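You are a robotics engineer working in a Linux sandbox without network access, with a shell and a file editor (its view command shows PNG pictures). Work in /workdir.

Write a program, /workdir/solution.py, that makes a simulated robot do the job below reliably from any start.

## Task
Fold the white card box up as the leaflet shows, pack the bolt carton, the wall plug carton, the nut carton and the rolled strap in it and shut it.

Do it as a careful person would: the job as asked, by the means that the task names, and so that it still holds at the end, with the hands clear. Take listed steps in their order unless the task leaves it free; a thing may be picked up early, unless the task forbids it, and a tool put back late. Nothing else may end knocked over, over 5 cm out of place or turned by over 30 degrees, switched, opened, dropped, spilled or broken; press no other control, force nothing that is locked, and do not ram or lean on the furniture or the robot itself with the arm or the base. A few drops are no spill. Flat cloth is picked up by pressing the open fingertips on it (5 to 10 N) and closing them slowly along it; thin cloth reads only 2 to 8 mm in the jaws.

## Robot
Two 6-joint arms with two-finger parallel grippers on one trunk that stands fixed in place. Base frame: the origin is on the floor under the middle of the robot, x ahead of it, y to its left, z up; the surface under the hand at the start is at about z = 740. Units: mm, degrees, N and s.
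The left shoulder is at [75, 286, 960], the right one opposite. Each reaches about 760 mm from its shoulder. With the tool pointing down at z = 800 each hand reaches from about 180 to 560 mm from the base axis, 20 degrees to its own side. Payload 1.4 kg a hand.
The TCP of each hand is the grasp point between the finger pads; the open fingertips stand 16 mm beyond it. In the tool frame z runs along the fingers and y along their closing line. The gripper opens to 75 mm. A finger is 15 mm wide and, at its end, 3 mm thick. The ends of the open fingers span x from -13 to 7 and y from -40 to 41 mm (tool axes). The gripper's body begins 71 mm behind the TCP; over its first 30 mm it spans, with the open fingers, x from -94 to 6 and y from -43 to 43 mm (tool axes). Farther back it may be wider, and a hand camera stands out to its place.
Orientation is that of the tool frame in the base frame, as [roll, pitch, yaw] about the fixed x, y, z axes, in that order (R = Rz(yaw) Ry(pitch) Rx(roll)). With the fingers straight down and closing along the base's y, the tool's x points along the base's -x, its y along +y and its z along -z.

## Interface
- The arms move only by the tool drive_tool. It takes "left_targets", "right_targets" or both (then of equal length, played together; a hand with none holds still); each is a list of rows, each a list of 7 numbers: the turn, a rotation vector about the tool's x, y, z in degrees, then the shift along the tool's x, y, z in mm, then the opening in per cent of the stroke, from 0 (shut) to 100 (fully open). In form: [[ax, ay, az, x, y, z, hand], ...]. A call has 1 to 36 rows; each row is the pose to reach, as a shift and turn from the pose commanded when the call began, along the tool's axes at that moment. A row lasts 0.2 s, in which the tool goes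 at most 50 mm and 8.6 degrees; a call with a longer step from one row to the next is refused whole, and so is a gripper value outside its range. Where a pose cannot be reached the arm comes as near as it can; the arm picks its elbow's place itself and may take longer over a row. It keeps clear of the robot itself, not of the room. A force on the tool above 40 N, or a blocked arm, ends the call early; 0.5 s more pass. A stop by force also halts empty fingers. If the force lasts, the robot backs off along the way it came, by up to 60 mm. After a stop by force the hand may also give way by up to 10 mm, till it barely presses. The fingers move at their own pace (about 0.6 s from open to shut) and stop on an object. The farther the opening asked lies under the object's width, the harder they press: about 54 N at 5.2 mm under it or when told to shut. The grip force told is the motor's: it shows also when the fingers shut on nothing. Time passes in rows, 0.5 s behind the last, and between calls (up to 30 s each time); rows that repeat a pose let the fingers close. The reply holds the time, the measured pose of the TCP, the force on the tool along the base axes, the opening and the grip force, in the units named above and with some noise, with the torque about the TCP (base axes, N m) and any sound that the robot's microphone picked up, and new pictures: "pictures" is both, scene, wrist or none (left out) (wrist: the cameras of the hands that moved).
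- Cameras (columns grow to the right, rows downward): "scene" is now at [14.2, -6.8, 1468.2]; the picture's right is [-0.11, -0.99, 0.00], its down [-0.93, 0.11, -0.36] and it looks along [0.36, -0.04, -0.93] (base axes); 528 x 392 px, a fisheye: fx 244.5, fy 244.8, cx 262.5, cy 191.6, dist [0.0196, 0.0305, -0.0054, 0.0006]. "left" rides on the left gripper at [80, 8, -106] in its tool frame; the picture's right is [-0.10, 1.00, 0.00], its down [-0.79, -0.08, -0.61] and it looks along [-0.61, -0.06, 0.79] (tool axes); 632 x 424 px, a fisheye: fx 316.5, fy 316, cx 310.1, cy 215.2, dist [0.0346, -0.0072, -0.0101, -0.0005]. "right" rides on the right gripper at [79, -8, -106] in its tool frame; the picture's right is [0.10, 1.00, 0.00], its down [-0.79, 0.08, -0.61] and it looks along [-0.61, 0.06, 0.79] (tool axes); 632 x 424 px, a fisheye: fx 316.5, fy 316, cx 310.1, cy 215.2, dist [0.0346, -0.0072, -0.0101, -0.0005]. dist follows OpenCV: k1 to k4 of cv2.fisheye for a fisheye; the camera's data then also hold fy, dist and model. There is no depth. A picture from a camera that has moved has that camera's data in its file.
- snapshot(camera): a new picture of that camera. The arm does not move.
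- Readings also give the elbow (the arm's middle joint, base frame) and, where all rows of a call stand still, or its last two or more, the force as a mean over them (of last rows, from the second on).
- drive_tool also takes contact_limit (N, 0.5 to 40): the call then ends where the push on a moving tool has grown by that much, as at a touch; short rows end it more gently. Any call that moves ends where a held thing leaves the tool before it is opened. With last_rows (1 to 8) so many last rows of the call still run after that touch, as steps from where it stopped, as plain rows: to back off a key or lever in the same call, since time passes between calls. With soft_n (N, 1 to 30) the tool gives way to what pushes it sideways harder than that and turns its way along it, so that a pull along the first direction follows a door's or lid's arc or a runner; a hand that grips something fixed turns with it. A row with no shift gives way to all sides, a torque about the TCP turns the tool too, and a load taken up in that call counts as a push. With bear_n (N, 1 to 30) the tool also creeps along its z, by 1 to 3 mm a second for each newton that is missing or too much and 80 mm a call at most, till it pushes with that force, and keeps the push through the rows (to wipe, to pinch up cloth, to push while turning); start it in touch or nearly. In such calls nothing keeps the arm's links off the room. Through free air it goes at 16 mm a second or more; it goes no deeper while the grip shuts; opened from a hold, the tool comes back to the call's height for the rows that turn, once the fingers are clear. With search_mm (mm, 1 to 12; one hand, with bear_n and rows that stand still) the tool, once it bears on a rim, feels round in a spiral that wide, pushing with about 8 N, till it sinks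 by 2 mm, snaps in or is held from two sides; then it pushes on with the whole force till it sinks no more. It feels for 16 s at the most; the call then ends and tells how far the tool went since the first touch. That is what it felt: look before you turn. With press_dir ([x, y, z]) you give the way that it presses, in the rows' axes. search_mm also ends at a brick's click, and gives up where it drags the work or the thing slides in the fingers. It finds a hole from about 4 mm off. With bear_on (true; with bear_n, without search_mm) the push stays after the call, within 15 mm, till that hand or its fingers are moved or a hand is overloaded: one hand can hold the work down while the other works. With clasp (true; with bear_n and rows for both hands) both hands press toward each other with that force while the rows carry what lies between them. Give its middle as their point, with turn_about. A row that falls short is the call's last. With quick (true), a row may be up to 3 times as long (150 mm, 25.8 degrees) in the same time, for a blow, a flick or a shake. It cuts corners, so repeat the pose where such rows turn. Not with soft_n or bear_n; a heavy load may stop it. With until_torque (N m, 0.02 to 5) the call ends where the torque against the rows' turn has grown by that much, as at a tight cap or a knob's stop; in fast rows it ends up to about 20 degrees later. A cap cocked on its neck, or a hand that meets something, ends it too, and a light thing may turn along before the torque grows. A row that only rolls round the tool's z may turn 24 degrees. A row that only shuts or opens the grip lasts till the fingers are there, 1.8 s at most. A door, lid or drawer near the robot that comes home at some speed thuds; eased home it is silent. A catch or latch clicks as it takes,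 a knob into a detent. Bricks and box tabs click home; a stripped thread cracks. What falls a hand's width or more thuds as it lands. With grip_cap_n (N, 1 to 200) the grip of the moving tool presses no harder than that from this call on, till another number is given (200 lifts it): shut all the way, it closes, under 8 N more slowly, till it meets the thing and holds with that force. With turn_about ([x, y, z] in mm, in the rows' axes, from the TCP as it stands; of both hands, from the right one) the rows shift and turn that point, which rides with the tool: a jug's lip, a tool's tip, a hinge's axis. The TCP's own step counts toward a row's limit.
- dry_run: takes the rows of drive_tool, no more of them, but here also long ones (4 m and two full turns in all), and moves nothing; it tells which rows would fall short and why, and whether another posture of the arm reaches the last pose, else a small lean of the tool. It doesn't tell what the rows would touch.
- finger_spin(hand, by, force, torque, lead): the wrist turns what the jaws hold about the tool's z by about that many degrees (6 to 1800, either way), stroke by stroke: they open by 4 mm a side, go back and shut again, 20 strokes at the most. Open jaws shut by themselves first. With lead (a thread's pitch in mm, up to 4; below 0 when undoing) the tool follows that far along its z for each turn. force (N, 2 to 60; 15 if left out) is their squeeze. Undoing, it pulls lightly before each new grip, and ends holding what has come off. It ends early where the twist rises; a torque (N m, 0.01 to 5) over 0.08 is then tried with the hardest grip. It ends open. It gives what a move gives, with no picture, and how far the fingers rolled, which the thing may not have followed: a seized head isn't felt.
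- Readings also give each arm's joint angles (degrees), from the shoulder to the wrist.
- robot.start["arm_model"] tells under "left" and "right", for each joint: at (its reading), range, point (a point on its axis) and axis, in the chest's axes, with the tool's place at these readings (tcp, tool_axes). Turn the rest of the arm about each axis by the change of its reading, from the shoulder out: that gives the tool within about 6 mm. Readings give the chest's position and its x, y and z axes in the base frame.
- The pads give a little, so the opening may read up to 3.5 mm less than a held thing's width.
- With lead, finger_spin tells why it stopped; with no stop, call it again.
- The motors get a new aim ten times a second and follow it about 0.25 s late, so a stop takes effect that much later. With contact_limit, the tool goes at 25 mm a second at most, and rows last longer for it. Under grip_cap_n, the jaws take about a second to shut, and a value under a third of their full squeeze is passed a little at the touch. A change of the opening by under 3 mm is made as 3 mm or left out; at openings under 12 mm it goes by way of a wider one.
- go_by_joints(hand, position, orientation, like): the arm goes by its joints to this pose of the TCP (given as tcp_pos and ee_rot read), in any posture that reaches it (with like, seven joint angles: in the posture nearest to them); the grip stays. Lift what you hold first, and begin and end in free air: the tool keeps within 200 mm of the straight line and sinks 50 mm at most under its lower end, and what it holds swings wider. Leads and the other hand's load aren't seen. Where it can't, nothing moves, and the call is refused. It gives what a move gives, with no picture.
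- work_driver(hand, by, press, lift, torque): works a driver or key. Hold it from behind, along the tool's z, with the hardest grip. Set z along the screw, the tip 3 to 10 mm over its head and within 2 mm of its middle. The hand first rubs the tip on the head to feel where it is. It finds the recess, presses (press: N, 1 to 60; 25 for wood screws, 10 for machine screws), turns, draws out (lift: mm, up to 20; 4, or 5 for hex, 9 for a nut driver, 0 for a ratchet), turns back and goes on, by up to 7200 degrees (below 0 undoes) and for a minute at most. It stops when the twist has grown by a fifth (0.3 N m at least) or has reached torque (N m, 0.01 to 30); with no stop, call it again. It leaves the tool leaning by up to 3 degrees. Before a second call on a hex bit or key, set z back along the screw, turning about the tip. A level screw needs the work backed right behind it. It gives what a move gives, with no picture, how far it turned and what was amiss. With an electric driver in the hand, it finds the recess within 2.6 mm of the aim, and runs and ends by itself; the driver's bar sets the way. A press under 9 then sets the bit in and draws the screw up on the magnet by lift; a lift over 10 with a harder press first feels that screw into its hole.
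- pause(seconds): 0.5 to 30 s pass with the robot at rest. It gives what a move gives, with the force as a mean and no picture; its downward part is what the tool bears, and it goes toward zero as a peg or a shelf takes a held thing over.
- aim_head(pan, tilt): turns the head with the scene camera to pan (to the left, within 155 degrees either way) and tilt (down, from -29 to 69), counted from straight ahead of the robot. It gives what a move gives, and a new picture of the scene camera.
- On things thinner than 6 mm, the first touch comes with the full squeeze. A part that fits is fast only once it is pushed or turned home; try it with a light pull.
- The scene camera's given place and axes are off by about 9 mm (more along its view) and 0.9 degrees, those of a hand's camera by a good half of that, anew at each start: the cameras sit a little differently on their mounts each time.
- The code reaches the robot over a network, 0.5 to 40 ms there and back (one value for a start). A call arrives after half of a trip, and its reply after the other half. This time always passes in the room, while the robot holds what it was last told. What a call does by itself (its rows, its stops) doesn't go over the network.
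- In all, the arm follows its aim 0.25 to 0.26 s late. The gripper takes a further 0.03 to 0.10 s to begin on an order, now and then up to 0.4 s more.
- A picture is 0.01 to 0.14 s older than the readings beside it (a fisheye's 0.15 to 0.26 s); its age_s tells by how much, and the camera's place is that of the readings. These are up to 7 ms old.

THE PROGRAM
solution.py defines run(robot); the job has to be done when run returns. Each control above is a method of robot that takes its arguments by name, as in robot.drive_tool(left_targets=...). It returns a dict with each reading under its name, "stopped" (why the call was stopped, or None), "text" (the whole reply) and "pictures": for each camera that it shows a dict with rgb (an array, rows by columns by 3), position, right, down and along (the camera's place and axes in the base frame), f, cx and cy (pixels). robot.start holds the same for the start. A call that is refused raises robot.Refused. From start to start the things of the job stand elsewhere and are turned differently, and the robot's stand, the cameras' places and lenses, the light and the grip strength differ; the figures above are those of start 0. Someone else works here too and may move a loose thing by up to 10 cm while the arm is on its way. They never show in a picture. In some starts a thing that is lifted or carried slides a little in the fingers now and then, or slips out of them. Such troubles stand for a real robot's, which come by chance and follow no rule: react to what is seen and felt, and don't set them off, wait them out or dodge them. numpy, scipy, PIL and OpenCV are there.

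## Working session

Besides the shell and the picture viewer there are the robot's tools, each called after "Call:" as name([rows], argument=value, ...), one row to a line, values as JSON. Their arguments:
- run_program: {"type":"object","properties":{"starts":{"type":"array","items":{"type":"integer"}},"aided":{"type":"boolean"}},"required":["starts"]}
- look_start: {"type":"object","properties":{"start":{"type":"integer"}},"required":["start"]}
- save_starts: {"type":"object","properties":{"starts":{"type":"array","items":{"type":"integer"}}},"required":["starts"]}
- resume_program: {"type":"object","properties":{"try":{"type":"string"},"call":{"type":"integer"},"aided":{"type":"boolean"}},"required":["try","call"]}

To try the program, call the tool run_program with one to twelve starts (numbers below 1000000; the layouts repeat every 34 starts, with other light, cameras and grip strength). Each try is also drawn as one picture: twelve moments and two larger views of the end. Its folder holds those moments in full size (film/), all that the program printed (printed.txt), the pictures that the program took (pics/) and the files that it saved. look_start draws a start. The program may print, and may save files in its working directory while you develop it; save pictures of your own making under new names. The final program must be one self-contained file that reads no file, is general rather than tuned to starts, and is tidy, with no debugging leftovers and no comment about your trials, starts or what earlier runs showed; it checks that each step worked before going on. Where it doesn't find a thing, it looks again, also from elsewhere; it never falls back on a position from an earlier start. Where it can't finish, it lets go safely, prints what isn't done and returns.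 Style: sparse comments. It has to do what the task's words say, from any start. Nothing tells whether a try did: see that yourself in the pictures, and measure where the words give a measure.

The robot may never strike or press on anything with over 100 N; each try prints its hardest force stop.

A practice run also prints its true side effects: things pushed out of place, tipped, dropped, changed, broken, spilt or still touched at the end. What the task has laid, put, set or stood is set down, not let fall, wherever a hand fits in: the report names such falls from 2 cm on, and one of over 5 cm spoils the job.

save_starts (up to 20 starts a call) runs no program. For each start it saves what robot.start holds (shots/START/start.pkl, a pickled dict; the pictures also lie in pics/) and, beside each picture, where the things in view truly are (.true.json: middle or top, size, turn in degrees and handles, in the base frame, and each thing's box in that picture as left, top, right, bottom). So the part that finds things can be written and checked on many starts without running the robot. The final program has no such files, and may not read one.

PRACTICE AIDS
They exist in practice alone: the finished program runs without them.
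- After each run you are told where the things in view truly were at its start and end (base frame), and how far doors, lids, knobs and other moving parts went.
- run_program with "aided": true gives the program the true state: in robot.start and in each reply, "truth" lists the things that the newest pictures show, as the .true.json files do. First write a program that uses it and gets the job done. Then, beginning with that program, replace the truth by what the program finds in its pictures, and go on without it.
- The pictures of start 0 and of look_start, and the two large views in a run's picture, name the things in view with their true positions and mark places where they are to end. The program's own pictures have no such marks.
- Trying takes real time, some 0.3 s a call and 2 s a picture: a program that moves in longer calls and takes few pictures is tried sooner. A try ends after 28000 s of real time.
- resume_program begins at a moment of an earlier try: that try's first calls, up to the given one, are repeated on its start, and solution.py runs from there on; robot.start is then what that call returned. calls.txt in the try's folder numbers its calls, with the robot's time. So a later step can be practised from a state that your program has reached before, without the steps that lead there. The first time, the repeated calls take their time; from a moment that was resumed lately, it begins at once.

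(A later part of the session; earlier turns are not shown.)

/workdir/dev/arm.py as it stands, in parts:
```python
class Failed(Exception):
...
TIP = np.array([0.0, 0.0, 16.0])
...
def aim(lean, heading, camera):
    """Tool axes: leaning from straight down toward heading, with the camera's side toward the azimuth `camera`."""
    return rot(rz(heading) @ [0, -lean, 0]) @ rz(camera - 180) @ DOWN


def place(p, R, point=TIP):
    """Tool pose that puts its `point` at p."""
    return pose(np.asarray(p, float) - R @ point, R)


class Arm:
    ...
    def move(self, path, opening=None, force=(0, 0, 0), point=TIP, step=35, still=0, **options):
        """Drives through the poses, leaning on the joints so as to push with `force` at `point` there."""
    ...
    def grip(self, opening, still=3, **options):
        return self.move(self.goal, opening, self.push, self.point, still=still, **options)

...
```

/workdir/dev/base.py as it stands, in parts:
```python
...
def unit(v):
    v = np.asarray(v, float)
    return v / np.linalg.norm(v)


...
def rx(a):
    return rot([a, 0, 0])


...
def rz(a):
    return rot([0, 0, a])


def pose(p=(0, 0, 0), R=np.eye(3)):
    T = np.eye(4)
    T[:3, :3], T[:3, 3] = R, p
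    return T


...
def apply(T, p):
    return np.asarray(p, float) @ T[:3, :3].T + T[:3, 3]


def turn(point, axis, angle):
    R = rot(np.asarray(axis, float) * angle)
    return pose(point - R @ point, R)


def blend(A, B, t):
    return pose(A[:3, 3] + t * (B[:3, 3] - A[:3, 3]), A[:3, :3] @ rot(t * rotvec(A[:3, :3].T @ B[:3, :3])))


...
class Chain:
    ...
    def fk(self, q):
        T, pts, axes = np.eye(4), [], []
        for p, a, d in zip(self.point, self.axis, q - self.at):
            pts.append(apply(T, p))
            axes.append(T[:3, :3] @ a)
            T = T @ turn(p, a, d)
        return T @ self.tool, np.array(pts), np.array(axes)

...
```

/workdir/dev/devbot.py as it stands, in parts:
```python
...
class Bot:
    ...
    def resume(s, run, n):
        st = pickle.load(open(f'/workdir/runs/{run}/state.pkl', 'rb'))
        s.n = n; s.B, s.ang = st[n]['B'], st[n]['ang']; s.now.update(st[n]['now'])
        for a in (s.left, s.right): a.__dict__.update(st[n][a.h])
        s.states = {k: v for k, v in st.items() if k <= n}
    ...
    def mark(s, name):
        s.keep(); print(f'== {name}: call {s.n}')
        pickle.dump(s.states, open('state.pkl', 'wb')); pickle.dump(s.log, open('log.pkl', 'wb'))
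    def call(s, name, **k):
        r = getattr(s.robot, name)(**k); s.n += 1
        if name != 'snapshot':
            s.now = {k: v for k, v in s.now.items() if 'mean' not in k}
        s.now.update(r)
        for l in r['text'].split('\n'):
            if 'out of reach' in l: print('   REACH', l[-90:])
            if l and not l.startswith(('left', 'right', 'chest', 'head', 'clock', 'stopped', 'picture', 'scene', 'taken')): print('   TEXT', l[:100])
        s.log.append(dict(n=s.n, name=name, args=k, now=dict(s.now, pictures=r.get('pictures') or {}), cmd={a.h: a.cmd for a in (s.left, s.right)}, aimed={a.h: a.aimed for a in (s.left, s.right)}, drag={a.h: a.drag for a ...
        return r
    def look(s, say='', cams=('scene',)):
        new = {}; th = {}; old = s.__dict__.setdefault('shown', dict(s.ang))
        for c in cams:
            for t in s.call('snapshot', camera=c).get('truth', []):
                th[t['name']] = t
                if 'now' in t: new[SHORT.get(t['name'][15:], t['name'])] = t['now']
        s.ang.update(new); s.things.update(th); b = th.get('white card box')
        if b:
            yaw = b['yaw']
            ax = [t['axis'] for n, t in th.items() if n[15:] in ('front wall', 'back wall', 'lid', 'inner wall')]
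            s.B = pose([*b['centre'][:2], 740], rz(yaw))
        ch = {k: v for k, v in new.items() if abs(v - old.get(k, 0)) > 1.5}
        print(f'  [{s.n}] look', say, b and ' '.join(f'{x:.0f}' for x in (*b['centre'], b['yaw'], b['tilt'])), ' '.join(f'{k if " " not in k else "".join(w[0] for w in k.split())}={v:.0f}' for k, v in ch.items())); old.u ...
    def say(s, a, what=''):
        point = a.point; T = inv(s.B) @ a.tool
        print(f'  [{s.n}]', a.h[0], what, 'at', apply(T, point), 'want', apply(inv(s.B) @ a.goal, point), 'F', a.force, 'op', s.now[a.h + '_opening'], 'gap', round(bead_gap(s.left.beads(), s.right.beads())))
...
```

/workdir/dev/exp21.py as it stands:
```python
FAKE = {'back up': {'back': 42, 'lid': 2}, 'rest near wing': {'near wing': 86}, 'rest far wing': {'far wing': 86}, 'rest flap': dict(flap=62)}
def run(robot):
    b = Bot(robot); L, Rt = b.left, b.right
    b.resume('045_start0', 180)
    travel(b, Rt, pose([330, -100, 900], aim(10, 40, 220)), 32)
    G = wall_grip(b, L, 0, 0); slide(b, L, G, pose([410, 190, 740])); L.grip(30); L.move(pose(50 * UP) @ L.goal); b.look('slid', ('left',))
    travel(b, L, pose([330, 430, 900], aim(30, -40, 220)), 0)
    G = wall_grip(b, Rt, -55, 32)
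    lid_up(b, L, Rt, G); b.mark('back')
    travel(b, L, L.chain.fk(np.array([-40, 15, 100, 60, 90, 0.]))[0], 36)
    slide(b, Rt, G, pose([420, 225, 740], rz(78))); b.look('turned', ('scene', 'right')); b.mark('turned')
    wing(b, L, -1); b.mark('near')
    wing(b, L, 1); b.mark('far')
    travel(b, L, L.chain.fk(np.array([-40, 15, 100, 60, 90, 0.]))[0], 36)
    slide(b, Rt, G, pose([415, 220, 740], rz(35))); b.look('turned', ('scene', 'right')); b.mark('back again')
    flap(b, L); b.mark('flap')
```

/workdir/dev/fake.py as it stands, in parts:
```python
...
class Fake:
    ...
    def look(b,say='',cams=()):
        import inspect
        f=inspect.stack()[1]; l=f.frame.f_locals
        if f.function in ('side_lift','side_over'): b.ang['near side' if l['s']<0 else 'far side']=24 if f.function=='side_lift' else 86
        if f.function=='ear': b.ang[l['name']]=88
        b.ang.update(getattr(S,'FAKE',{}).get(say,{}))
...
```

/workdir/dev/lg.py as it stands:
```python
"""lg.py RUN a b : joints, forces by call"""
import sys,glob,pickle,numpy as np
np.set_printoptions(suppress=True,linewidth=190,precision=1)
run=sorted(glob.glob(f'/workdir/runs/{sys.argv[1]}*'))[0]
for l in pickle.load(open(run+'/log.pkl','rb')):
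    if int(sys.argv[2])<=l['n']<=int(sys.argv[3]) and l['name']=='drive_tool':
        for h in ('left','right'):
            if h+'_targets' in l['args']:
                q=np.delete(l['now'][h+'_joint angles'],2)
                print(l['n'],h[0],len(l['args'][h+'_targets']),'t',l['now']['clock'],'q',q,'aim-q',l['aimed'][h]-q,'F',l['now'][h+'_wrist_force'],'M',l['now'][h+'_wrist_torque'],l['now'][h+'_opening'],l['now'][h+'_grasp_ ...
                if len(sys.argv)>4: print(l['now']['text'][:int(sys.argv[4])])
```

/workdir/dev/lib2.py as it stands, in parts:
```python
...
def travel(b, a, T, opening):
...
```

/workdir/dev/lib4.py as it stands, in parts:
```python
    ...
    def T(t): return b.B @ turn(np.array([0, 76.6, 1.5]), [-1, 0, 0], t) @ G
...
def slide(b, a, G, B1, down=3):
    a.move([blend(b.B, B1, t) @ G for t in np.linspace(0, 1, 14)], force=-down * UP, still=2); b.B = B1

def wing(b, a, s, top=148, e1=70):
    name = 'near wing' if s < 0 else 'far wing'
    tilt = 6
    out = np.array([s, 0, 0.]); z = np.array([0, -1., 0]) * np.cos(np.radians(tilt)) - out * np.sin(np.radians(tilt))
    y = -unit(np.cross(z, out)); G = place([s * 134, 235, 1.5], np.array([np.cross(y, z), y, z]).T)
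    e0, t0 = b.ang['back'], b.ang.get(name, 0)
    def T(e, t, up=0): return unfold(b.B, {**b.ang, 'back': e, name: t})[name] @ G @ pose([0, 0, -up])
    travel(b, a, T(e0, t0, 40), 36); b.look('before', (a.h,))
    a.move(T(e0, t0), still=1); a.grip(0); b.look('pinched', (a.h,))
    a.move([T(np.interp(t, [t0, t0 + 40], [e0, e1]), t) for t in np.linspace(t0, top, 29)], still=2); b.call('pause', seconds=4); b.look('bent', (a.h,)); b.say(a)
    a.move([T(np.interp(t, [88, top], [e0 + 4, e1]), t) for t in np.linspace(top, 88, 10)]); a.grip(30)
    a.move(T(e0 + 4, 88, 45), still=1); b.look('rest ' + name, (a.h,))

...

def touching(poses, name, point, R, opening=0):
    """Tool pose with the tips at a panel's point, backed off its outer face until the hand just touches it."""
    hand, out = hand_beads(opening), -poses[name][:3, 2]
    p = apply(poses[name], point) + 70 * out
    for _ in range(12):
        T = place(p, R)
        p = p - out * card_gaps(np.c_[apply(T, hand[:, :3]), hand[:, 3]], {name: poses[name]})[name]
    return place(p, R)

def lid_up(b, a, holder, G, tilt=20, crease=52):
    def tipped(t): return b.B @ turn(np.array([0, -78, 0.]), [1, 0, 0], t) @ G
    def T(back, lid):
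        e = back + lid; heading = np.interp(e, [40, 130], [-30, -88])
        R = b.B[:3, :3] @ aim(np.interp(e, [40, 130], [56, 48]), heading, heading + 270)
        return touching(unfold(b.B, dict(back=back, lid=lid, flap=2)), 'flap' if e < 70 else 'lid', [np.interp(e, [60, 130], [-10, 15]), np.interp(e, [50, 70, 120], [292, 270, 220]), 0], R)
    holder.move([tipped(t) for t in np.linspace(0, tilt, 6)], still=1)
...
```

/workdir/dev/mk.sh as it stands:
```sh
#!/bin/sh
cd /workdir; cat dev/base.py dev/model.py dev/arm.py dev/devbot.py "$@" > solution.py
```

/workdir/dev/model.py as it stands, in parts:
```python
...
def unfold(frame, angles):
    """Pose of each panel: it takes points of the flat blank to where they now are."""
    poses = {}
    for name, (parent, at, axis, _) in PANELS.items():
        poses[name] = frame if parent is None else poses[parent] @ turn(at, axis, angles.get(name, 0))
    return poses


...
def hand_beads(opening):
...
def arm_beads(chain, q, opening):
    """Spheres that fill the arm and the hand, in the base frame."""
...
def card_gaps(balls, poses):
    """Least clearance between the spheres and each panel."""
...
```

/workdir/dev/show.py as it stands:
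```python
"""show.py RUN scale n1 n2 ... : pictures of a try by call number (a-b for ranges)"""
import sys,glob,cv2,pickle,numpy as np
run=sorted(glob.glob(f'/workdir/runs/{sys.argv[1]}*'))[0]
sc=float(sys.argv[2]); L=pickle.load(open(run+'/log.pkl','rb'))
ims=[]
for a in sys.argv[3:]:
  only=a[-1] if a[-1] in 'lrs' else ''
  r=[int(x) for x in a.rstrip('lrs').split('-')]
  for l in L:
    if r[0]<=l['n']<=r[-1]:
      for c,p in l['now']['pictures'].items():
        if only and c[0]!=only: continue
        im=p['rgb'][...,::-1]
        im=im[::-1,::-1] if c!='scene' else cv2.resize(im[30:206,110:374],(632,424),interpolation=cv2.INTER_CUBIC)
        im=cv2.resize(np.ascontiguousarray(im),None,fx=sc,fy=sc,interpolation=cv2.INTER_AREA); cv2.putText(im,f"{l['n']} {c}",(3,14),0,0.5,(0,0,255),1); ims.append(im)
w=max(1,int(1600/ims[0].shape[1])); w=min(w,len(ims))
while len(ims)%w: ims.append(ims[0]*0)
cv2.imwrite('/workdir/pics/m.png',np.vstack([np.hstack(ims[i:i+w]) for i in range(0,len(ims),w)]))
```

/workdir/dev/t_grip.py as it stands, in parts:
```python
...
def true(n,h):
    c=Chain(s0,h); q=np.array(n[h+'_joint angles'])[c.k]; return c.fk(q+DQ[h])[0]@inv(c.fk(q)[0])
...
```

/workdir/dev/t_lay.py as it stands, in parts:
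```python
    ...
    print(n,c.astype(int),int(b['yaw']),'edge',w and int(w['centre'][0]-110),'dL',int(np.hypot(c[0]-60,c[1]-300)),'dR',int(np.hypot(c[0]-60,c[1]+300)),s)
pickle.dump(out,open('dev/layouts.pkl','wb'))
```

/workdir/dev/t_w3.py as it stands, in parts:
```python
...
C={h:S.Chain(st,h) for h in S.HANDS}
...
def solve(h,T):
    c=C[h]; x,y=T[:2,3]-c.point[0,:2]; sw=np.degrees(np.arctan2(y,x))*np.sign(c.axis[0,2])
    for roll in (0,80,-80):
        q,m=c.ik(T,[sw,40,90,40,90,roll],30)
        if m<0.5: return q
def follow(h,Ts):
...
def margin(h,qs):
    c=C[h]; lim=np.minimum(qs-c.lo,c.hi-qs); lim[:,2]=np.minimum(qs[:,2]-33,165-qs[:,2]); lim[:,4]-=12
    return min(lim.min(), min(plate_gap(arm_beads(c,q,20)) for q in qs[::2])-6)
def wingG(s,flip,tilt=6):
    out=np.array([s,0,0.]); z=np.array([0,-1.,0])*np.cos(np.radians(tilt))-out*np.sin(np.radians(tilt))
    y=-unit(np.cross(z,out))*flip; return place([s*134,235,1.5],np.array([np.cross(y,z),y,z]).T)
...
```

```bash
cd /workdir; python3 - <<'E'
s=open('dev/lib4.py').read()
s=s.replace('''    travel(b, a, T(e0, t0, 40), 36); b.look('before', (a.h,))
    a.move(T(e0, t0), still=1); a.grip(0); b.look('pinched', (a.h,))
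    a.move([T(np.interp(t, [t0, t0 + 40], [e0, e1]), t)''','''    e2 = max(e0, 56); T0 = place(apply(T(e0, t0), TIP), T(e2, t0)[:3, :3])
    travel(b, a, T0 @ pose([0, 0, -45]), 40); b.look('before', (a.h,))
    a.move(T0, still=1); a.move([blend(T0, T(e2, t0), t) for t in (0.3, 0.6, 1)], [28, 16, 0], still=3); b.look('pinched', (a.h,))
    a.move([T(np.interp(t, [t0, t0 + 40], [e2, e1]), t)''').replace("[e0 + 4, e1]","[e2, e1]").replace("T(e0 + 4, 88, 45)","T(e2, 88, 45)")
open('dev/lib4.py','w').write(s)
s=open('dev/exp21.py').read()
s=s.replace("pose([420, 225, 740], rz(78))","pose([440, 215, 740], rz(74))").replace("-55, 32)","-55, 40)").replace("[410, 190, 740]","[420, 190, 740]")
open('dev/exp21.py','w').write(s)
E
dev/mk.sh dev/lib2.py dev/lib3.py dev/lib4.py dev/exp21.py; python3 dev/fake.py
```

```text
== back: call 198
== turned: call 200
   LOW elbow, gap, limit, plate, card left [145.4 129.5  27.    6.   42.8] [ 75.3  -8.  148.   28.  120.4 -32.3]
== near: call 209
== far: call 217
== back again: call 219
== flap: call 227
```

Call:
resume_program(try="045_start0", call=180, aided=true)

```text
start 0: the program ran to its end; ended at 444 s after 67 calls; force stops 0; side effects: fittings box front is still touched; fittings box inner is still touched; picture: runs/049_start0/film.png
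truly, at the start (base frame, mm): white card box middle [452.0, 74.0, 741.0], turned -4.0 degrees; bolt carton middle [624.0, -226.0, 763.0], turned -79.0 degrees; white card box inside top [453.0, 76.0, 743.0], turned -4.0 degrees; wall plug carton middle [557.0, -260.0, 763.0], turned -79.0 degrees; nut carton middle [476.0, -225.0, 763.0], turned -79.0 degrees; rolled strap middle [431.0, -311.0, 763.0], turned -79.0 degrees; white card box left side middle [325.0, 84.0, 741.0], turned to 0.0 degrees (shut 90.0, open 0.0); white card box left front ear middle [318.0, -19.0, 741.0], turned to -0.0 degrees (shut 90.0, open 0.0); white card box left back ear middle [332.0, 186.0, 741.0], turned to 0.0 degrees (shut 90.0, open 0.0); wax tin middle [420.0, -415.0, 761.0], turned -90.0 degrees; white card box inner wall middle [441.0, -88.0, 741.0], turned to -0.0 degrees (shut 90.0, open 0.0); fittings board middle [522.0, -247.0, 746.0], turned -79.0 degrees; white card box wall top middle [443.0, -58.0, 741.0], turned to -0.0 degrees (shut 90.0, open 0.0); white card box front wall middle [445.0, -29.0, 741.0], turned to -0.0 degrees (shut 90.0, open 0.0); wax pad middle [380.0, -488.0, 750.0], turned -90.0 degrees; white card box back wall middle [460.0, 178.0, 741.0], turned to -0.0 degrees (shut 90.0, open 0.0)
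truly, at the end (base frame, mm): white card box middle [416.0, 221.0, 742.0], turned 34.0 degrees; bolt carton middle [624.0, -226.0, 763.0], turned -79.0 degrees; white card box inside top [415.0, 222.0, 743.0], turned 34.0 degrees; wall plug carton middle [557.0, -260.0, 763.0], turned -79.0 degrees; white card box left front ear middle [398.0, 119.0, 768.0], turned to 89.6 degrees (shut 90.0, open 0.0); white card box inner wall middle [456.0, 163.0, 769.0], turned to 92.3 degrees (shut 90.0, open 0.0); white card box front wall middle [459.0, 157.0, 768.0], turned to 89.5 degrees (shut 90.0, open 0.0); white card box wall top middle [457.0, 160.0, 795.0], turned to 88.2 degrees (shut 90.0, open 0.0); white card box left side middle [332.0, 163.0, 768.0], turned to 89.1 degrees (shut 90.0, open 0.0); white card box lid flap middle [267.0, 438.0, 854.0], turned to 1.1 degrees (shut 90.0, open 0.0); white card box left back ear middle [314.0, 241.0, 768.0], turned to 88.1 degrees (shut 90.0, open 0.0); white card box lid middle [312.0, 372.0, 806.0], turned to -1.2 degrees (shut 90.0, open 0.0); white card box left lid wing middle [214.0, 308.0, 808.0], turned to 0.0 degrees (shut 90.0, open 0.0); white card box right side middle [500.0, 278.0, 768.0], turned to 89.1 degrees (shut 90.0, open 0.0); white card box back wall middle [360.0, 303.0, 756.0], turned to 31.9 degrees (shut 90.0, open 0.0); white card box right back ear middle [434.0, 323.0, 768.0], turned to 88.2 degrees (shut 90.0, open 0.0)
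truly, parts that move: white card box left side turns from 90 (shut) to 0 (open) degrees: 0 at the start, 0 to 89.2 on the way, 89.1 at the end; white card box left front ear turns from 90 (shut) to 0 (open) degrees: -0 at the start, -0 to 89.6 on the way, 89.6 at the end; white card box left back ear turns from 90 (shut) to 0 (open) degrees: 0 at the start, 0 to 89.4 on the way, 88.1 at the end; white card box inner wall turns from 90 (shut) to 0 (open) degrees: -0 at the start, -0 to 92.3 on the way, 92.3 at the end; white card box wall top turns from 90 (shut) to 0 (open) degrees: -0 at the start, -0 to 89.1 on the way, 88.2 at the end; white card box front wall turns from 90 (shut) to 0 (open) degrees: -0 at the start, -0 to 90.4 on the way, 89.5 at the end; white card box back wall turns from 90 (shut) to 0 (open) degrees: -0 at the start, -1.2 to 87.4 on the way, 31.9 at the end; white card box right side turns from 90 (shut) to 0 (open) degrees: 89.2 at the start, 89.1 to 89.2 on the way, 89.1 at the end
  [184] l grip at [ -2.3 -70.   26.5] want [  0.  -73.3  27. ] F [0.7 0.1 4.6] op 9.0 gap 152
  [188] look slid 421 196 742 0 0 
  [192] r grip at [-57.7 -75.   24.6] want [-55.  -73.3  27. ] F [-1.6 -1.   1.7] op 9.0 gap 181
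  [196] look under 422 185 766 0 19 inner=92
  [198] look down 424 190 744 1 2 flap=3 lid=11
  [201] look bent 425 185 742 0 0 lid=9 back=87
  [203] look back up 425 185 742 0 0 lid=0
== back: call 203
  [207] look turned 445 219 742 73 0 back=38
== turned: call 207
  [210] look before 445 219 741 73 0 
   LOW elbow, gap, limit, plate, card left [150.7 150.9  21.8  -4.2  45.8] [ 77.3  -9.4 153.2  23.7 122.2 -31.5]
   REACH  can: row 1 (row 1: the arm would meet the robot's body; short by 10.0 mm and 1.0 degrees)
  [213] look pinched 445 219 741 73 0 
  [216] look bent 445 219 741 73 0 
  [216] l  at [-68.4 129.8 184.6] want [-65.6 112.5 157. ] F [ 0.9 -0.3  0.6] op 0.0 gap 156
  [220] look rest near wing 445 219 741 73 0 
== near: call 220
  [222] look before 445 219 741 73 0 
  [225] look pinched 445 219 741 73 0 
  [228] look bent 445 219 741 73 0 
  [228] l  at [ 62.1 130.  184.3] want [ 65.6 112.5 157. ] F [ 2.6 -0.6  0.2] op 0.0 gap 169
  [232] look rest far wing 444 219 741 73 0 
== far: call 232
  [236] look turned 416 221 742 35 0 
== back again: call 236
  [240] look pinched 416 221 741 35 0 
  [243] look bent 416 221 741 35 0 back=32
  [247] look rest flap 416 221 742 34 0 
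== flap: call 247
```

```bash
cd /workdir; cat > dev/t_w6.py <<'E'
from t_w3 import *
for flip in (1,-1):
  for tilt in (0,8,16,24,32):
    G=wingG(-1,flip,tilt); row=[]
    for t in (110,130,140,150):
        P=unfold(np.eye(4),{'near wing':t}); T=P['near wing']@G; hb=hand_beads(3)
        g=card_gaps(np.c_[apply(T,hb[:,:3]),hb[:,3]],P); row.append((round(g['lid']),round(g['flap'])))
    out=[]
    if flip<0:
      for psi in (-10,0,8,16,24,32):
        B=pose([420,200,740],rz(psi)); name='near wing'; best=-9,0
        for e1 in (45,60,75):
            def T(e,t,up=0): return unfold(B,{'back':e,'lid':0,name:t})[name]@G@pose([0,0,-up])
            T0=place(apply(T(38,0),TIP),T(50,0)[:3,:3])
            qs=follow('left',[T0@pose([0,0,-40]),T0,T0]+[T(np.interp(t,[0,40],[50,e1]),t) for t in np.linspace(0,150,9)])
            if qs is not None: best=max(best,(round(margin('left',qs)),e1))
        out.append((psi,)+best)
    print(flip,tilt,row,out)
E
cd dev; python3 t_w6.py
```

```text
1 0 [(24, 19), (15, 6), (10, 3), (4, -3)] []
1 8 [(26, 29), (19, 12), (13, 5), (6, 1)] []
1 16 [(26, 33), (20, 20), (15, 9), (9, -1)] []
1 24 [(27, 37), (20, 27), (15, 15), (10, 0)] []
1 32 [(27, 40), (20, 30), (16, 22), (11, 5)] []
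-1 0 [(1, -9), (-2, -11), (-3, -11), (-4, -11)] [(-10, -9, 0), (0, 7, 45), (8, 13, 45), (16, 7, 45), (24, 0, 45), (32, -9, 0)]
-1 8 [(8, -8), (3, -11), (1, -10), (-2, -11)] [(-10, 2, 60), (0, 7, 45), (8, 11, 45), (16, 5, 45), (24, -9, 0), (32, -9, 0)]
-1 16 [(14, -6), (8, -10), (5, -10), (0, -11)] [(-10, 4, 60), (0, 3, 45), (8, 9, 45), (16, 4, 45), (24, -9, 0), (32, -9, 0)]
-1 24 [(20, 2), (13, -2), (8, -6), (3, -10)] [(-10, -9, 0), (0, -9, 0), (8, 5, 45), (16, 2, 45), (24, -9, 0), (32, -9, 0)]
-1 32 [(26, 11), (17, 6), (12, 1), (6, -4)] [(-10, -9, 0), (0, -9, 0), (8, 0, 45), (16, 0, 45), (24, -9, 0), (32, -9, 0)]
```

```bash
cd /workdir; cat > dev/t_w7.py <<'E'
from t_w3 import *
for U,side in ((-55,32),(-55,40),(-70,42),(-70,48)):
  for psi in (0,20,35):
    B=pose([425,195,740],rz(psi)); G=place([U,-73.3,27],aim(side,0,180)); q=solve('right',B@G); balls=arm_beads(C['right'],q,9)
    row=[]
    for lid in (10,20,30,40,50,60):
        P=unfold(B,{'back':90,'lid':lid}); g=card_gaps(balls,{k:P[k] for k in ('lid','flap','near wing')}); k=min(g,key=g.get); row.append(f'{lid}:{g[k]:.0f}{k[0]}')
    print(U,side,psi,round(margin('right',q[None])),*row)
E
cd dev; python3 t_w7.py; python3 - <<'E'
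import pickle,json,glob
for s in (0,1,2,3,4,5,6,7,8,9,10,11):
    T={}
    for f in glob.glob(f'/workdir/shots/{s}/pics/*.true.json'):
        d=json.load(open(f))
        for t in (d if isinstance(d,list) else d.get('things',d)): T[t['name']]=t
    l=T.get('fittings box leaflet'); print(s, l and {k:l[k] for k in l if k in('centre','size','yaw','tilt')}, T.get('wax tin',{}).get('centre'))
E
```

```text
-55 32 0 38 10:12f 20:-20f 30:-25f 40:-11f 50:-16f 60:-19f
-55 32 20 49 10:39f 20:9f 30:-5f 40:-9f 50:-16f 60:-19f
-55 32 35 48 10:63f 20:33f 30:11f 40:-3f 50:-16f 60:-19f
-55 40 0 30 10:17f 20:-10f 30:-11f 40:4f 50:-12f 60:-12f
-55 40 20 54 10:40f 20:10f 30:-6f 40:-2f 50:-12f 60:-12f
-55 40 35 60 10:64f 20:34f 30:12f 40:4f 50:-12f 60:-12f
-70 42 0 14 10:27f 20:9f 30:9f 40:7f 50:-12f 60:-10f
-70 42 20 51 10:43f 20:15f 30:1f 40:6f 50:-12f 60:-10f
-70 42 35 60 10:65f 20:35f 30:15f 40:6f 50:-12f 60:-10f
-70 48 0 11 10:36n 20:25n 30:24n 40:9f 50:-12f 60:-10f
-70 48 20 47 10:53f 20:29f 30:17f 40:8f 50:-12f 60:-10f
-70 48 35 57 10:72f 20:44f 30:26f 40:8f 50:-12f 60:-10f
0 None [420.0, -415.0, 761.0]
1 None [420.0, -265.0, 761.0]
2 None None
3 None [370.0, -265.0, 761.0]
4 None [370.0, -415.0, 761.0]
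5 None [420.0, -365.0, 761.0]
6 None [420.0, -415.0, 761.0]
7 None None
8 None [420.0, -315.0, 761.0]
9 None [370.0, -265.0, 761.0]
10 None [320.0, -365.0, 761.0]
11 None [420.0, -365.0, 761.0]
```

```bash
cd /workdir; cat > dev/t_w5.py <<'E'
from t_w3 import *
for x0,y0,tip in ((400,215,20),(425,215,20),(400,215,28),(425,215,28),(425,215,14)):
  for psi in (58,64,70,76):
    B=pose([x0,y0,740],rz(psi))@turn(np.array([0,-78,0.]),[1,0,0],tip); row=[]
    for s in (-1,1):
        name='near wing' if s<0 else 'far wing'; G=wingG(s,1,10); m=99
        for e0 in (34,44):
          def T(e,t,up=0): return unfold(B,{'back':e,'lid':0,name:t})[name]@G@pose([0,0,-up])
          qs=follow('left',[T(e0,0,45),T(e0,0),T(e0,0)]+[T(np.interp(t,[0,40],[e0,e0+8]),t) for t in np.linspace(0,150,9)])
          m=min(m,-99 if qs is None else round(margin('left',qs)))
        row.append(m)
    for U,side in ((-55,32),(-55,40),(-40,40)):
        G=place([U,-73.3,27],aim(side,0,180))
        qs=follow('right',[B@G]); row.append(-99 if qs is None else round(margin('right',qs)))
    print(x0,y0,tip,psi,row)
E
cd dev; python3 t_w5.py
```

```text
400 215 20 58 [15, 12, 27, 44, 38]
400 215 20 64 [20, 15, 13, 34, 27]
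400 215 20 70 [20, 18, -99, 20, 11]
400 215 20 76 [19, 19, -99, -3, -99]
425 215 20 58 [14, 11, 14, 35, 28]
425 215 20 64 [19, 14, -19, 22, 13]
425 215 20 70 [21, 17, -99, 3, -99]
425 215 20 76 [19, 19, -99, -99, -99]
400 215 28 58 [8, -99, 21, 40, 33]
400 215 28 64 [8, 1, -2, 27, 19]
400 215 28 70 [7, 4, -99, 7, -10]
400 215 28 76 [5, 5, -99, -99, -99]
425 215 28 58 [7, -99, 4, 29, 22]
425 215 28 64 [6, -99, -99, 12, -1]
425 215 28 70 [5, 0, -99, -99, -99]
425 215 28 76 [3, 3, -99, -99, -99]
425 215 14 58 [5, 18, 20, 38, 31]
425 215 14 64 [10, 22, 4, 28, 20]
425 215 14 70 [17, 21, -99, 15, 3]
425 215 14 76 [21, 21, -99, -19, -99]
```

```bash
cd /workdir; python3 - <<'E'
s=open('dev/devbot.py').read()
s=s.replace("if 'out of reach' in l: print('   REACH', l[-90:])","if 'out of reach' in l: s.mark('short'); raise Failed(l)")
s=s.replace("s.B = pose([*b['centre'][:2], 740], rz(yaw))","s.B = pose([*b['centre'][:2], 740], rz(yaw)) if b['tilt'] < 4 else pose(b['centre'], rz(yaw) @ rx(b['tilt'])) @ pose([0, 0, -1.5])")
open('dev/devbot.py','w').write(s)
s=open('dev/lib4.py').read()
a=s.index('def wing('); b=s.index('def touching')
s=s[:a]+'''def tipped(B, t): return B @ turn(np.array([0, -78, 0.]), [1, 0, 0], t)

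def wing(b, a, s, top=148, tilt=10):
    name = 'near wing' if s < 0 else 'far wing'
    out = np.array([s, 0, 0.]); z = np.array([0, -1., 0]) * np.cos(np.radians(tilt)) - out * np.sin(np.radians(tilt))
    y = -unit(np.cross(z, out)); G = place([s * 131, 232, 1.5], np.array([np.cross(y, z), y, z]).T)
    e0, t0, B = b.ang['back'], b.ang.get(name, 0), b.B
    def T(t, up=0): return unfold(B, {**b.ang, 'back': e0 + 3, 'lid': 1, name: t})[name] @ G @ pose([0, 0, -up])
    travel(b, a, T(t0, 48), 40); b.look('before', (a.h,))
    a.move(T(t0), still=1); a.grip(0); b.look('pinched', (a.h,))
    a.move([T(t) for t in np.linspace(t0, top, 29)], still=2); b.call('pause', seconds=4); b.look('bent', (a.h,)); b.say(a)
    a.move([T(t) for t in np.linspace(top, 88, 10)]); a.grip(30)
    a.move(T(88, 48), still=1); b.look('rest ' + name, (a.h,))

def flap(b, a, top=105, tilt=12):
    z = np.array([np.sin(np.radians(tilt)), -np.cos(np.radians(tilt)), 0]); y = np.array([0, 0, -1.])
    G = place([-10, 293, 1.5], np.array([np.cross(y, z), y, z]).T)
    now = np.array([b.ang['back'], b.ang['lid'], b.ang.get('flap', 0)])
    def T(s, up=0): return unfold(b.B, dict(zip(('back', 'lid', 'flap'), s)))['flap'] @ G @ pose([0, 0, -up])
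    travel(b, a, T(now, 40), 40); a.move(T(now), still=1); a.grip(0); b.look('pinched', (a.h,))
    for s, wait in (((40, 64, 10), 3), ((30, 24, 50), 0), ((27, 20, top), 3), ((38, 32, 0.56 * top), 0)):
        a.move([T(x) for x in np.linspace(now, s, 16)], still=1); now = s
        if wait: b.call('pause', seconds=wait); b.look('bent', (a.h,))
    a.grip(30); a.move(T(now, 45), still=1); b.look('rest flap', (a.h,))

'''+s[b:]
s=s.replace("    def tipped(t): return b.B @ turn(np.array([0, -78, 0.]), [1, 0, 0], t) @ G\n","    B = b.B\n    def tipped(t): return B @ turn(np.array([0, -78, 0.]), [1, 0, 0], t) @ G\n").replace("R = b.B[:3, :3] @ aim(np.interp(e","R = B[:3, :3] @ aim(np.interp(e").replace("touching(unfold(b.B, dict(back","touching(unfold(B, dict(back")
open('dev/lib4.py','w').write(s)
s=open('dev/fake.py').read()
open('dev/fake.py','w').write(s)
E
cat > dev/exp21.py <<'E'
FAKE = {'turned': {'back': 38, 'lid': 0}, 'rest near wing': {'near wing': 86}, 'rest far wing': {'far wing': 86}, 'rest flap': dict(flap=62)}
def run(robot):
    b = Bot(robot); L, Rt = b.left, b.right
    b.resume('049_start0', 203)
    G = place([-55, -73.3, 27], aim(40, 0, 180))
    travel(b, L, L.chain.fk(np.array([-40, 15, 100, 60, 90, 0.]))[0], 36)
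    B = pose([400, 215, 740], rz(60))
    slide(b, Rt, G, B); slide(b, Rt, G, tipped(B, 20), 1); b.look('turned', ('scene', 'right')); b.mark('turned')
    wing(b, L, -1); b.mark('near')
    wing(b, L, 1); b.mark('far')
    travel(b, L, L.chain.fk(np.array([-40, 15, 100, 60, 90, 0.]))[0], 36)
    slide(b, Rt, G, B, 1)
    slide(b, Rt, G, pose([415, 220, 740], rz(33))); b.look('turned', ('scene', 'right')); b.mark('back again')
    flap(b, L); b.mark('flap')
E
dev/mk.sh dev/lib2.py dev/lib3.py dev/lib4.py dev/exp21.py; python3 dev/fake.py
```

```text
== turned: call 206
== near: call 215
== far: call 223
== back again: call 226Traceback (most recent call last):
  File "/workdir/dev/fake.py", line 42, in <module>
    S.run(F)
    ~~~~~^^^
  File "/workdir/solution.py", line 745, in run
    flap(b, L); b.mark('flap')
    ~~~~^^^^^^
  File "/workdir/solution.py", line 707, in flap
    a.grip(30); a.move(T(now, 45), still=1); b.look('rest flap', (a.h,))
                ~~~~~~^^^^^^^^^^^^^^^^^^^^^
  File "/workdir/solution.py", line 341, in move
    rows = self.rows(path, openings, forces, point, step)
  File "/workdir/solution.py", line 323, in rows
    raise Failed(f'the {self.h} arm cannot reach {T[:3, 3].round()} {q}')
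solution.Failed: the left arm cannot reach [332. 306. 971.] [ 13.2  23.   87.3  88.  125.   48.8]
```

```bash
cd /workdir; cat > dev/t_w4.py <<'E'
from t_w3 import *
for x0,y0 in ((415,220),(440,200)):
 for tilt in (-10,0,12,24):
    z=np.array([np.sin(np.radians(tilt)),-np.cos(np.radians(tilt)),0]); y=np.array([0,0,-1.])
    G=place([-10,293,1.5],np.array([np.cross(y,z),y,z]).T); row=[]
    for psi in range(20,71,10):
        B=pose([x0,y0,740],rz(psi))
        def T(s,up=0): return unfold(B,dict(zip(('back','lid','flap'),s)))['flap']@G@pose([0,0,-up])
        keys=np.array([(36,0,0),(32,64,10),(28,24,50),(25,20,105),(30,26,59)])
        qs=follow('left',[T(keys[0],40),T(keys[0])]+[T(x) for a,b in zip(keys,keys[1:]) for x in np.linspace(a,b,5)[1:]]+[T(keys[-1],40)])
        row.append(f'{psi}:{margin("left",qs):.0f}' if qs is not None else '.')
    print(x0,y0,tilt,' '.join(row))
E
cd dev; time python3 t_w4.py
```

```text
415 220 -10 . . . . . .
415 220 0 . 30:1 . . . .
415 220 12 20:5 30:12 40:3 . . .
415 220 24 20:13 30:16 40:11 50:2 . .
440 200 -10 . . . . . .
440 200 0 . . . . . .
440 200 12 20:11 30:6 . . . .
440 200 24 20:14 30:18 40:5 . . .
real	0m1.400s
user	0m1.539s
sys	0m0.028s
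```

```bash
cd /workdir; python3 - <<'E'
s=open('dev/lib4.py').read()
s=s.replace("def flap(b, a, top=105, tilt=12)","def flap(b, a, top=105, tilt=22)").replace("(((40, 64, 10), 3), ((30, 24, 50), 0), ((27, 20, top), 3), ((38, 32, 0.56 * top), 0))","(((32, 64, 10), 3), ((28, 24, 50), 0), ((25, 20, top), 3), ((30, 26, 0.56 * top), 0))")
open('dev/lib4.py','w').write(s)
E
sed -i 's/pose(\[415, 220, 740\], rz(33))/pose([425, 210, 740], rz(28))/' dev/exp21.py
dev/mk.sh dev/lib2.py dev/lib3.py dev/lib4.py dev/exp21.py; python3 dev/fake.py
```

```text
== turned: call 206
== near: call 215
== far: call 223
== back again: call 226
== flap: call 237
```

Call:
resume_program(try="049_start0", call=203, aided=true)

```text
start 0: the program ran to its end; ended at 466 s after 50 calls; force stops 0; side effects: fittings box front is still touched; fittings box inner is still touched; picture: runs/050_start0/film.png
truly, at the start (base frame, mm): white card box middle [452.0, 74.0, 741.0], turned -4.0 degrees; bolt carton middle [624.0, -226.0, 763.0], turned -79.0 degrees; white card box inside top [453.0, 76.0, 743.0], turned -4.0 degrees; wall plug carton middle [557.0, -260.0, 763.0], turned -79.0 degrees; nut carton middle [476.0, -225.0, 763.0], turned -79.0 degrees; rolled strap middle [431.0, -311.0, 763.0], turned -79.0 degrees; white card box left side middle [325.0, 84.0, 741.0], turned to 0.0 degrees (shut 90.0, open 0.0); white card box left front ear middle [318.0, -19.0, 741.0], turned to -0.0 degrees (shut 90.0, open 0.0); white card box left back ear middle [332.0, 186.0, 741.0], turned to 0.0 degrees (shut 90.0, open 0.0); wax tin middle [420.0, -415.0, 761.0], turned -90.0 degrees; white card box inner wall middle [441.0, -88.0, 741.0], turned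 to -0.0 degrees (shut 90.0, open 0.0); fittings board middle [522.0, -247.0, 746.0], turned -79.0 degrees; white card box wall top middle [443.0, -58.0, 741.0], turned to -0.0 degrees (shut 90.0, open 0.0); white card box front wall middle [445.0, -29.0, 741.0], turned to -0.0 degrees (shut 90.0, open 0.0); wax pad middle [380.0, -488.0, 750.0], turned -90.0 degrees; white card box back wall middle [460.0, 178.0, 741.0], turned to -0.0 degrees (shut 90.0, open 0.0)
truly, at the end (base frame, mm): white card box middle [425.0, 214.0, 741.0], turned 27.0 degrees; bolt carton middle [624.0, -226.0, 763.0], turned -79.0 degrees; white card box inside top [425.0, 216.0, 743.0], turned 27.0 degrees; wall plug carton middle [557.0, -260.0, 763.0], turned -79.0 degrees; white card box left front ear middle [394.0, 116.0, 768.0], turned to 89.6 degrees (shut 90.0, open 0.0); white card box lid flap middle [339.0, 382.0, 912.0], turned to 55.7 degrees (shut 90.0, open 0.0); white card box inner wall middle [458.0, 152.0, 769.0], turned to 92.5 degrees (shut 90.0, open 0.0); white card box front wall middle [461.0, 146.0, 768.0], turned to 89.5 degrees (shut 90.0, open 0.0); white card box wall top middle [459.0, 149.0, 795.0], turned to 88.0 degrees (shut 90.0, open 0.0); white card box left side middle [335.0, 168.0, 768.0], turned to 89.1 degrees (shut 90.0, open 0.0); white card box lid middle [352.0, 356.0, 831.0], turned to 24.3 degrees (shut 90.0, open 0.0); white card box left lid wing middle [271.0, 297.0, 845.0], turned to 84.0 degrees (shut 90.0, open 0.0); white card box left back ear middle [327.0, 247.0, 768.0], turned to 88.0 degrees (shut 90.0, open 0.0); white card box right side middle [516.0, 261.0, 768.0], turned to 89.1 degrees (shut 90.0, open 0.0); white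 card box back wall middle [380.0, 302.0, 756.0], turned to 33.5 degrees (shut 90.0, open 0.0); white card box right lid wing middle [456.0, 411.0, 834.0], turned to 1.1 degrees (shut 90.0, open 0.0)
truly, parts that move: white card box left side turns from 90 (shut) to 0 (open) degrees: 0 at the start, 0 to 89.2 on the way, 89.1 at the end; white card box left front ear turns from 90 (shut) to 0 (open) degrees: -0 at the start, -0 to 89.6 on the way, 89.6 at the end; white card box left back ear turns from 90 (shut) to 0 (open) degrees: 0 at the start, 0 to 89.4 on the way, 88 at the end; white card box inner wall turns from 90 (shut) to 0 (open) degrees: -0 at the start, -0 to 92.7 on the way, 92.5 at the end; white card box wall top turns from 90 (shut) to 0 (open) degrees: -0 at the start, -0 to 89.1 on the way, 88 at the end; white card box front wall turns from 90 (shut) to 0 (open) degrees: -0 at the start, -0 to 90.4 on the way, 89.5 at the end; white card box back wall turns from 90 (shut) to 0 (open) degrees: -0 at the start, -2.3 to 87.4 on the way, 33.5 at the end; white card box right side turns from 90 (shut) to 0 (open) degrees: 89.2 at the start, 89.1 to 89.2 on the way, 89.1 at the end
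  [208] look turned 411 215 767 59 19 back=39
== turned: call 208
  [211] look before 410 215 767 59 19 
  [214] look pinched 410 214 767 59 19 
   LOW elbow, gap, limit, plate, card left [123.1 123.2  31.5  66.    2.7] [ -0.2 -19.9 130.2  54.8  71.3  27.2]
  [217] look bent 408 215 769 59 21 nw=145 lid=-1 flap=-14 back=42
  [217] l  at [-68.7 181.9 111.7] want [-66.6 178.7 113.5] F [-0.1 -0.4 -1.3] op 2.0 gap 209
   LOW elbow, gap, limit, plate, card left [123.1 155.5  31.5  66.    1.3] [ 29.1 -17.2 123.2  56.4  89.8  -3.8]
  [221] look rest near wing 407 214 769 59 20 nw=84 flap=-1
== near: call 221
  [223] look before 407 214 769 60 20 
  [226] look pinched 413 210 758 60 12 lid=3 back=56
   LOW elbow, gap, limit, plate, card left [ 90.5 205.1  18.7  66.    0.4] [  1.6 -15.8 125.4  51.   89.  -85.5]
  [229] look bent 407 212 768 61 19 lid=0 back=41
  [229] l  at [ 73.  167.5 130.1] want [ 73.9 166.6 131.3] F [ 0.7 -0.8  0.6] op 0.0 gap 209
  [233] look rest far wing 407 212 768 61 20 
== far: call 233
  [238] look turned 422 216 742 29 0 
== back again: call 238
  [242] look pinched 422 217 742 29 0 
  [245] look bent 423 215 741 28 0 flap=9 lid=51 back=45
   LOW elbow, gap, limit, plate, card left [113.5  33.4  25.2  66.  -31. ] [ 11.1  28.6 113.5  62.8 149.3  40.6]
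  [249] look bent 425 215 741 27 0 flap=99 lid=31 back=20
  [253] look rest flap 425 214 741 27 0 flap=56 lid=24 back=34
== flap: call 253
```

```bash
cd /workdir; python3 dev/show.py 050 0.62 211 214 217 223 226 229 242 245; python3 dev/lg.py 050 222 227
```

```text
222 l 23 t 400.7 q [-38.   16.1  87.5  77.6  64.3  19.8] aim-q [ 0.1 -0.3  0.5  0.1  0.9 -1.1] F [-1.6, -2.0, -1.2] M [0.08, 0.01, -0.01] 39.0 0.1
224 l 3 t 401.9 q [-34.8  16.2  97.3  68.3  64.3  22.7] aim-q [ 0.3 -0.1  0.3 -2.   0.8 -0.3] F [-3.1, 6.0, 10.2] M [0.05, 0.22, -0.12] 39.2 0.4
225 l 4 t 403.6 q [-34.6  16.4  97.   67.7  63.2  23.5] aim-q [ 0.1 -0.3  0.6 -1.4  1.9 -1.1] F [-1.6, 4.4, 8.7] M [-0.04, 0.09, -0.05] 0.0 39.7
227 l 31 t 410.5 q [  2.  -16.4 125.6  50.2  88.7 -84.5] aim-q [-0.4  0.6 -0.2  0.8  0.3 -1. ] F [1.0, 0.8, 1.6] M [0.0, 0.04, -0.04] 0.0 39.5
```

View /workdir/pics/m.png

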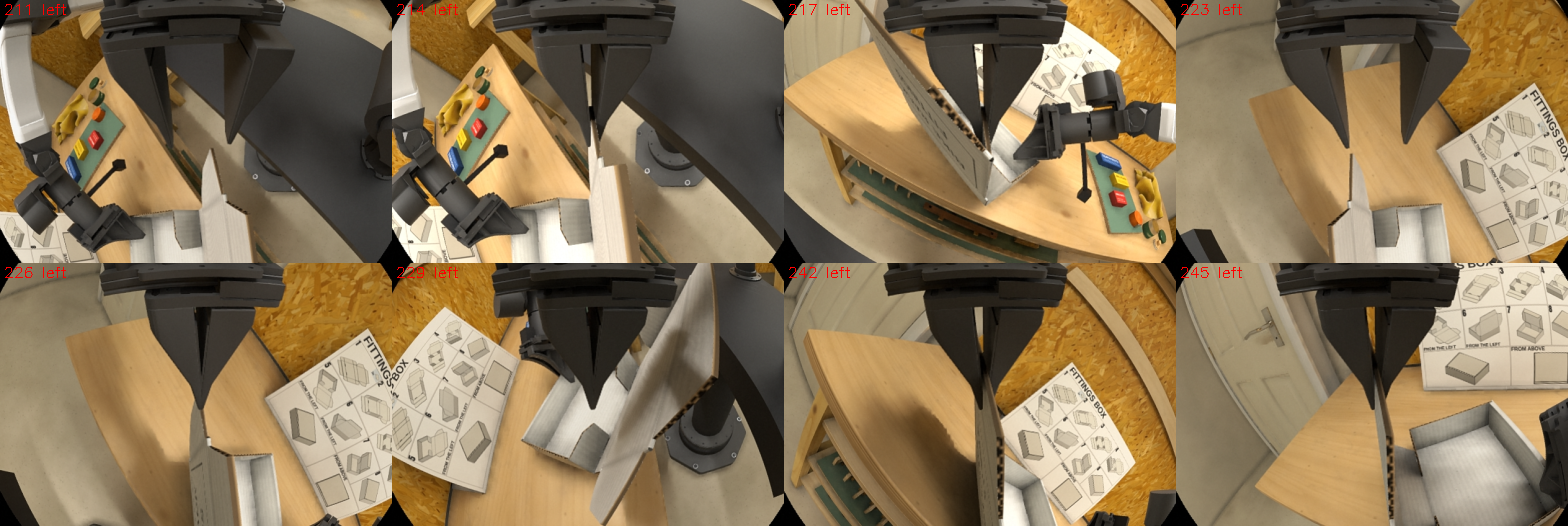

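```bash
cd /workdir; python3 - <<'E'
s=open('dev/lib4.py').read()
s=s.replace("{**b.ang, 'back': e0 + 3, 'lid': 1, name: t}","{**b.ang, 'back': e0 - 1, 'lid': 0, name: t}").replace("travel(b, a, T(t0, 48), 40)","travel(b, a, T(t0, 48), 60)")
open('dev/lib4.py','w').write(s)
import pickle,json,glob,numpy as np
L=pickle.load(open('dev/layouts.pkl','rb')); print(type(L), len(L)); k=list(L)[0] if isinstance(L,dict) else 0; print(str(L[k])[:1500])
E
cat dev/t_lay.py
```

```text
<class 'dict'> 34
{'white card box': {'name': 'white card box', 'centre': [452.0, 74.0, 741.0], 'size': [203.0, 153.0, 3.0], 'yaw': -4.0, 'tilt': 0, 'foot_top_z': [740.0, 743.0], 'box': [260, 139, 389, 264]}, 'bolt carton': {'name': 'bolt carton', 'centre': [624.0, -226.0, 763.0], 'size': [112.0, 36.0, 22.0], 'yaw': -79.0, 'tilt': 0, 'foot_top_z': [752.0, 774.0]}, 'white card box inside': {'name': 'white card box inside', 'top': [453.0, 76.0, 743.0], 'size': [176.0, 116.0], 'yaw': -4.0}, 'wall plug carton': {'name': 'wall plug carton', 'centre': [557.0, -260.0, 763.0], 'size': [75.0, 40.0, 22.0], 'yaw': -79.0, 'tilt': 0, 'foot_top_z': [752.0, 774.0], 'box': [119, 267, 159, 301]}, 'nut carton': {'name': 'nut carton', 'centre': [476.0, -225.0, 763.0], 'size': [55.0, 40.0, 22.0], 'yaw': -79.0, 'tilt': 0, 'foot_top_z': [752.0, 774.0], 'box': [116, 233, 160, 269]}, 'rolled strap': {'name': 'rolled strap', 'centre': [431.0, -311.0, 763.0], 'size': [47.0, 49.0, 22.0], 'yaw': -79.0, 'tilt': 0, 'foot_top_z': [752.0, 774.0], 'box': [70, 218, 102, 250]}, 'white card box left side': {'name': 'white card box left side', 'centre': [325.0, 84.0, 741.0], 'moves': 'turns', 'axis': [0.07, 1.0, 0.0], 'pivot': [351.0, 82.0, 741.0], 'now': 0.0, 'shut_open': [90.0, 0.0], 'box': [256, 98, 391, 148]}, 'white card box left front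 ear': {'name': 'white card box left front ear', 'centre': [318.0, -19.0, 741.0], 'handles': [[326.0, -42.0, 741.0]], 'moves': 'turns', 'axis': [-1.0, 0.07, 0.0], 'pivot': [319.0, 11.0, 741.0],
import json,glob,numpy as np,pickle
out={}
for n in range(34):
    th={}
    for f in glob.glob(f'shots/{n}/pics/*.true.json'):
        for t in json.load(open(f))['things']: th[t['name']]=t
    out[n]=th
    b=th.get('white card box')
    if b is None:
        print(n,'no box',list(th)); continue
    bd=th.get('fittings board'); w=th.get('wax tin')
    c=np.array(b['centre'][:2]); a=np.radians(b['yaw']); R=np.array([[np.cos(a),-np.sin(a)],[np.sin(a),np.cos(a)]])
    s=''
    if bd:
        a2=np.radians(bd['yaw']); R2=np.array([[np.cos(a2),-np.sin(a2)],[np.sin(a2),np.cos(a2)]])
        cs=np.array([[sx*95,sy*140] for sx in(-1,1) for sy in(-1,1)])@R2.T+bd['centre'][:2]
        cb=(cs-c)@R; k=np.argsort(-cb[:,1])[:2]
        s=f"board {bd['centre'][:2]} {bd['yaw']:.0f} corners(box) {cb[k].round().astype(int).tolist()}"
    print(n,c.astype(int),int(b['yaw']),'edge',w and int(w['centre'][0]-110),'dL',int(np.hypot(c[0]-60,c[1]-300)),'dR',int(np.hypot(c[0]-60,c[1]+300)),s)
pickle.dump(out,open('dev/layouts.pkl','wb'))
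```

```bash
cd /workdir; python3 - <<'E'
import pickle,numpy as np,cv2
L=pickle.load(open('dev/layouts.pkl','rb'))
col={'bolt carton':(200,80,0),'wall plug carton':(0,200,220),'nut carton':(0,0,220),'rolled strap':(0,130,255),'fittings board':(90,140,60),'white card box':(120,120,120),'wax tin':(0,90,0),'wax pad':(0,90,0)}
tiles=[]
sc=0.24
for n in range(34):
    im=np.full((170,226,3),255,np.uint8)
    def px(p): return (int((400-p[1])*sc),int((820-p[0])*sc))
    for k,t in L[n].items():
        if 'size' in t and 'centre' in t and 'leaflet' not in k:
            a=np.radians(t['yaw']); R=np.array([[np.cos(a),-np.sin(a)],[np.sin(a),np.cos(a)]])
            P=np.array([[1,1],[1,-1],[-1,-1],[-1,1]])*np.array(t['size'][:2])/2@R.T+t['centre'][:2]
            cv2.polylines(im,[np.array([px(p) for p in P])],True,col.get(k,(0,0,0)),1)
    for r in (520,640): cv2.circle(im,px((60,-300)),int(r*sc),(200,200,200),1)
    cv2.putText(im,str(n),(3,12),0,0.45,(0,0,0)); im[-1]=0; im[:,-1]=0; tiles.append(im)
tiles.append(tiles[0]*0)
cv2.imwrite('pics/m.png',np.vstack([np.hstack(tiles[i:i+7]) for i in range(0,35,7)]))
for n in range(34):
    s=''
    for k in ('bolt carton','wall plug carton','nut carton','rolled strap'):
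        t=L[n].get(k)
        if t:
            x,y=t['centre'][:2]; az=np.degrees(np.arctan2(y+300,x-60)); s+=f" {k[0]}:{np.hypot(x-60,y+300):.0f}/{(t['yaw']-az+90)%180-90:.0f}"
    print(n,s,end=' |' if n%2==0 else '\n')
E
```

```text
0  b:569/-86 w:499/-84 n:423/-89 r:371/-77 |1  b:594/56 w:523/54 n:501/44 r:406/45
2  b:532/63 w:459/61 n:428/50 r:334/53 |3  b:433/82 w:508/81 n:574/87 r:643/81
4  b:493/69 w:418/68 n:377/57 r:286/63 |5  b:561/79 w:485/80 n:427/72 r:349/80
6  b:572/74 w:496/73 n:446/65 r:361/71 |7  b:498/70 w:423/69 n:381/58 r:292/64
8  b:484/89 w:558/87 n:629/-88 r:692/85 |9  b:366/68 w:442/69 n:496/77 r:575/71
10  b:465/79 w:389/80 n:332/70 r:254/81 |11  b:559/90 w:487/-88 n:416/86 r:356/-83
12  b:655/81 w:579/81 n:519/75 r:445/82 |13  b:649/82 w:574/83 n:512/77 r:439/85
14  b:363/64 w:437/65 n:488/74 r:569/69 |15  b:488/-8 w:484/-17 n:555/-23 r:517/-32
16  b:637/-80 w:570/-77 n:489/-81 r:449/-70 |17  b:507/73 w:431/73 n:382/62 r:296/70
18  b:584/82 w:509/83 n:448/75 r:374/84 |19  b:592/78 w:516/78 n:460/70 r:381/78
20  b:470/67 w:545/68 n:597/75 r:678/71 |21  b:408/71 w:484/72 n:541/79 r:619/73
22  b:427/42 w:493/47 n:518/57 r:611/54 |23  b:422/87 w:495/85 n:566/-89 r:631/84
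24  b:483/73 w:408/73 n:359/62 r:273/70 |25  b:386/73 w:462/73 n:521/81 r:597/74
26  b:609/80 w:534/81 n:476/74 r:399/81 |27  b:651/-88 w:580/-85 n:506/89 r:450/-81
28  b:593/75 w:518/76 n:466/67 r:382/74 |29  b:554/89 w:482/-89 n:412/84 r:350/-84
30  b:439/69 w:364/68 n:325/55 r:232/61 |31  b:347/50 w:417/54 n:454/65 r:543/60
32  b:344/81 w:419/80 n:485/87 r:555/80 |33  b:586/62 w:511/61 n:480/51 r:386/54
```

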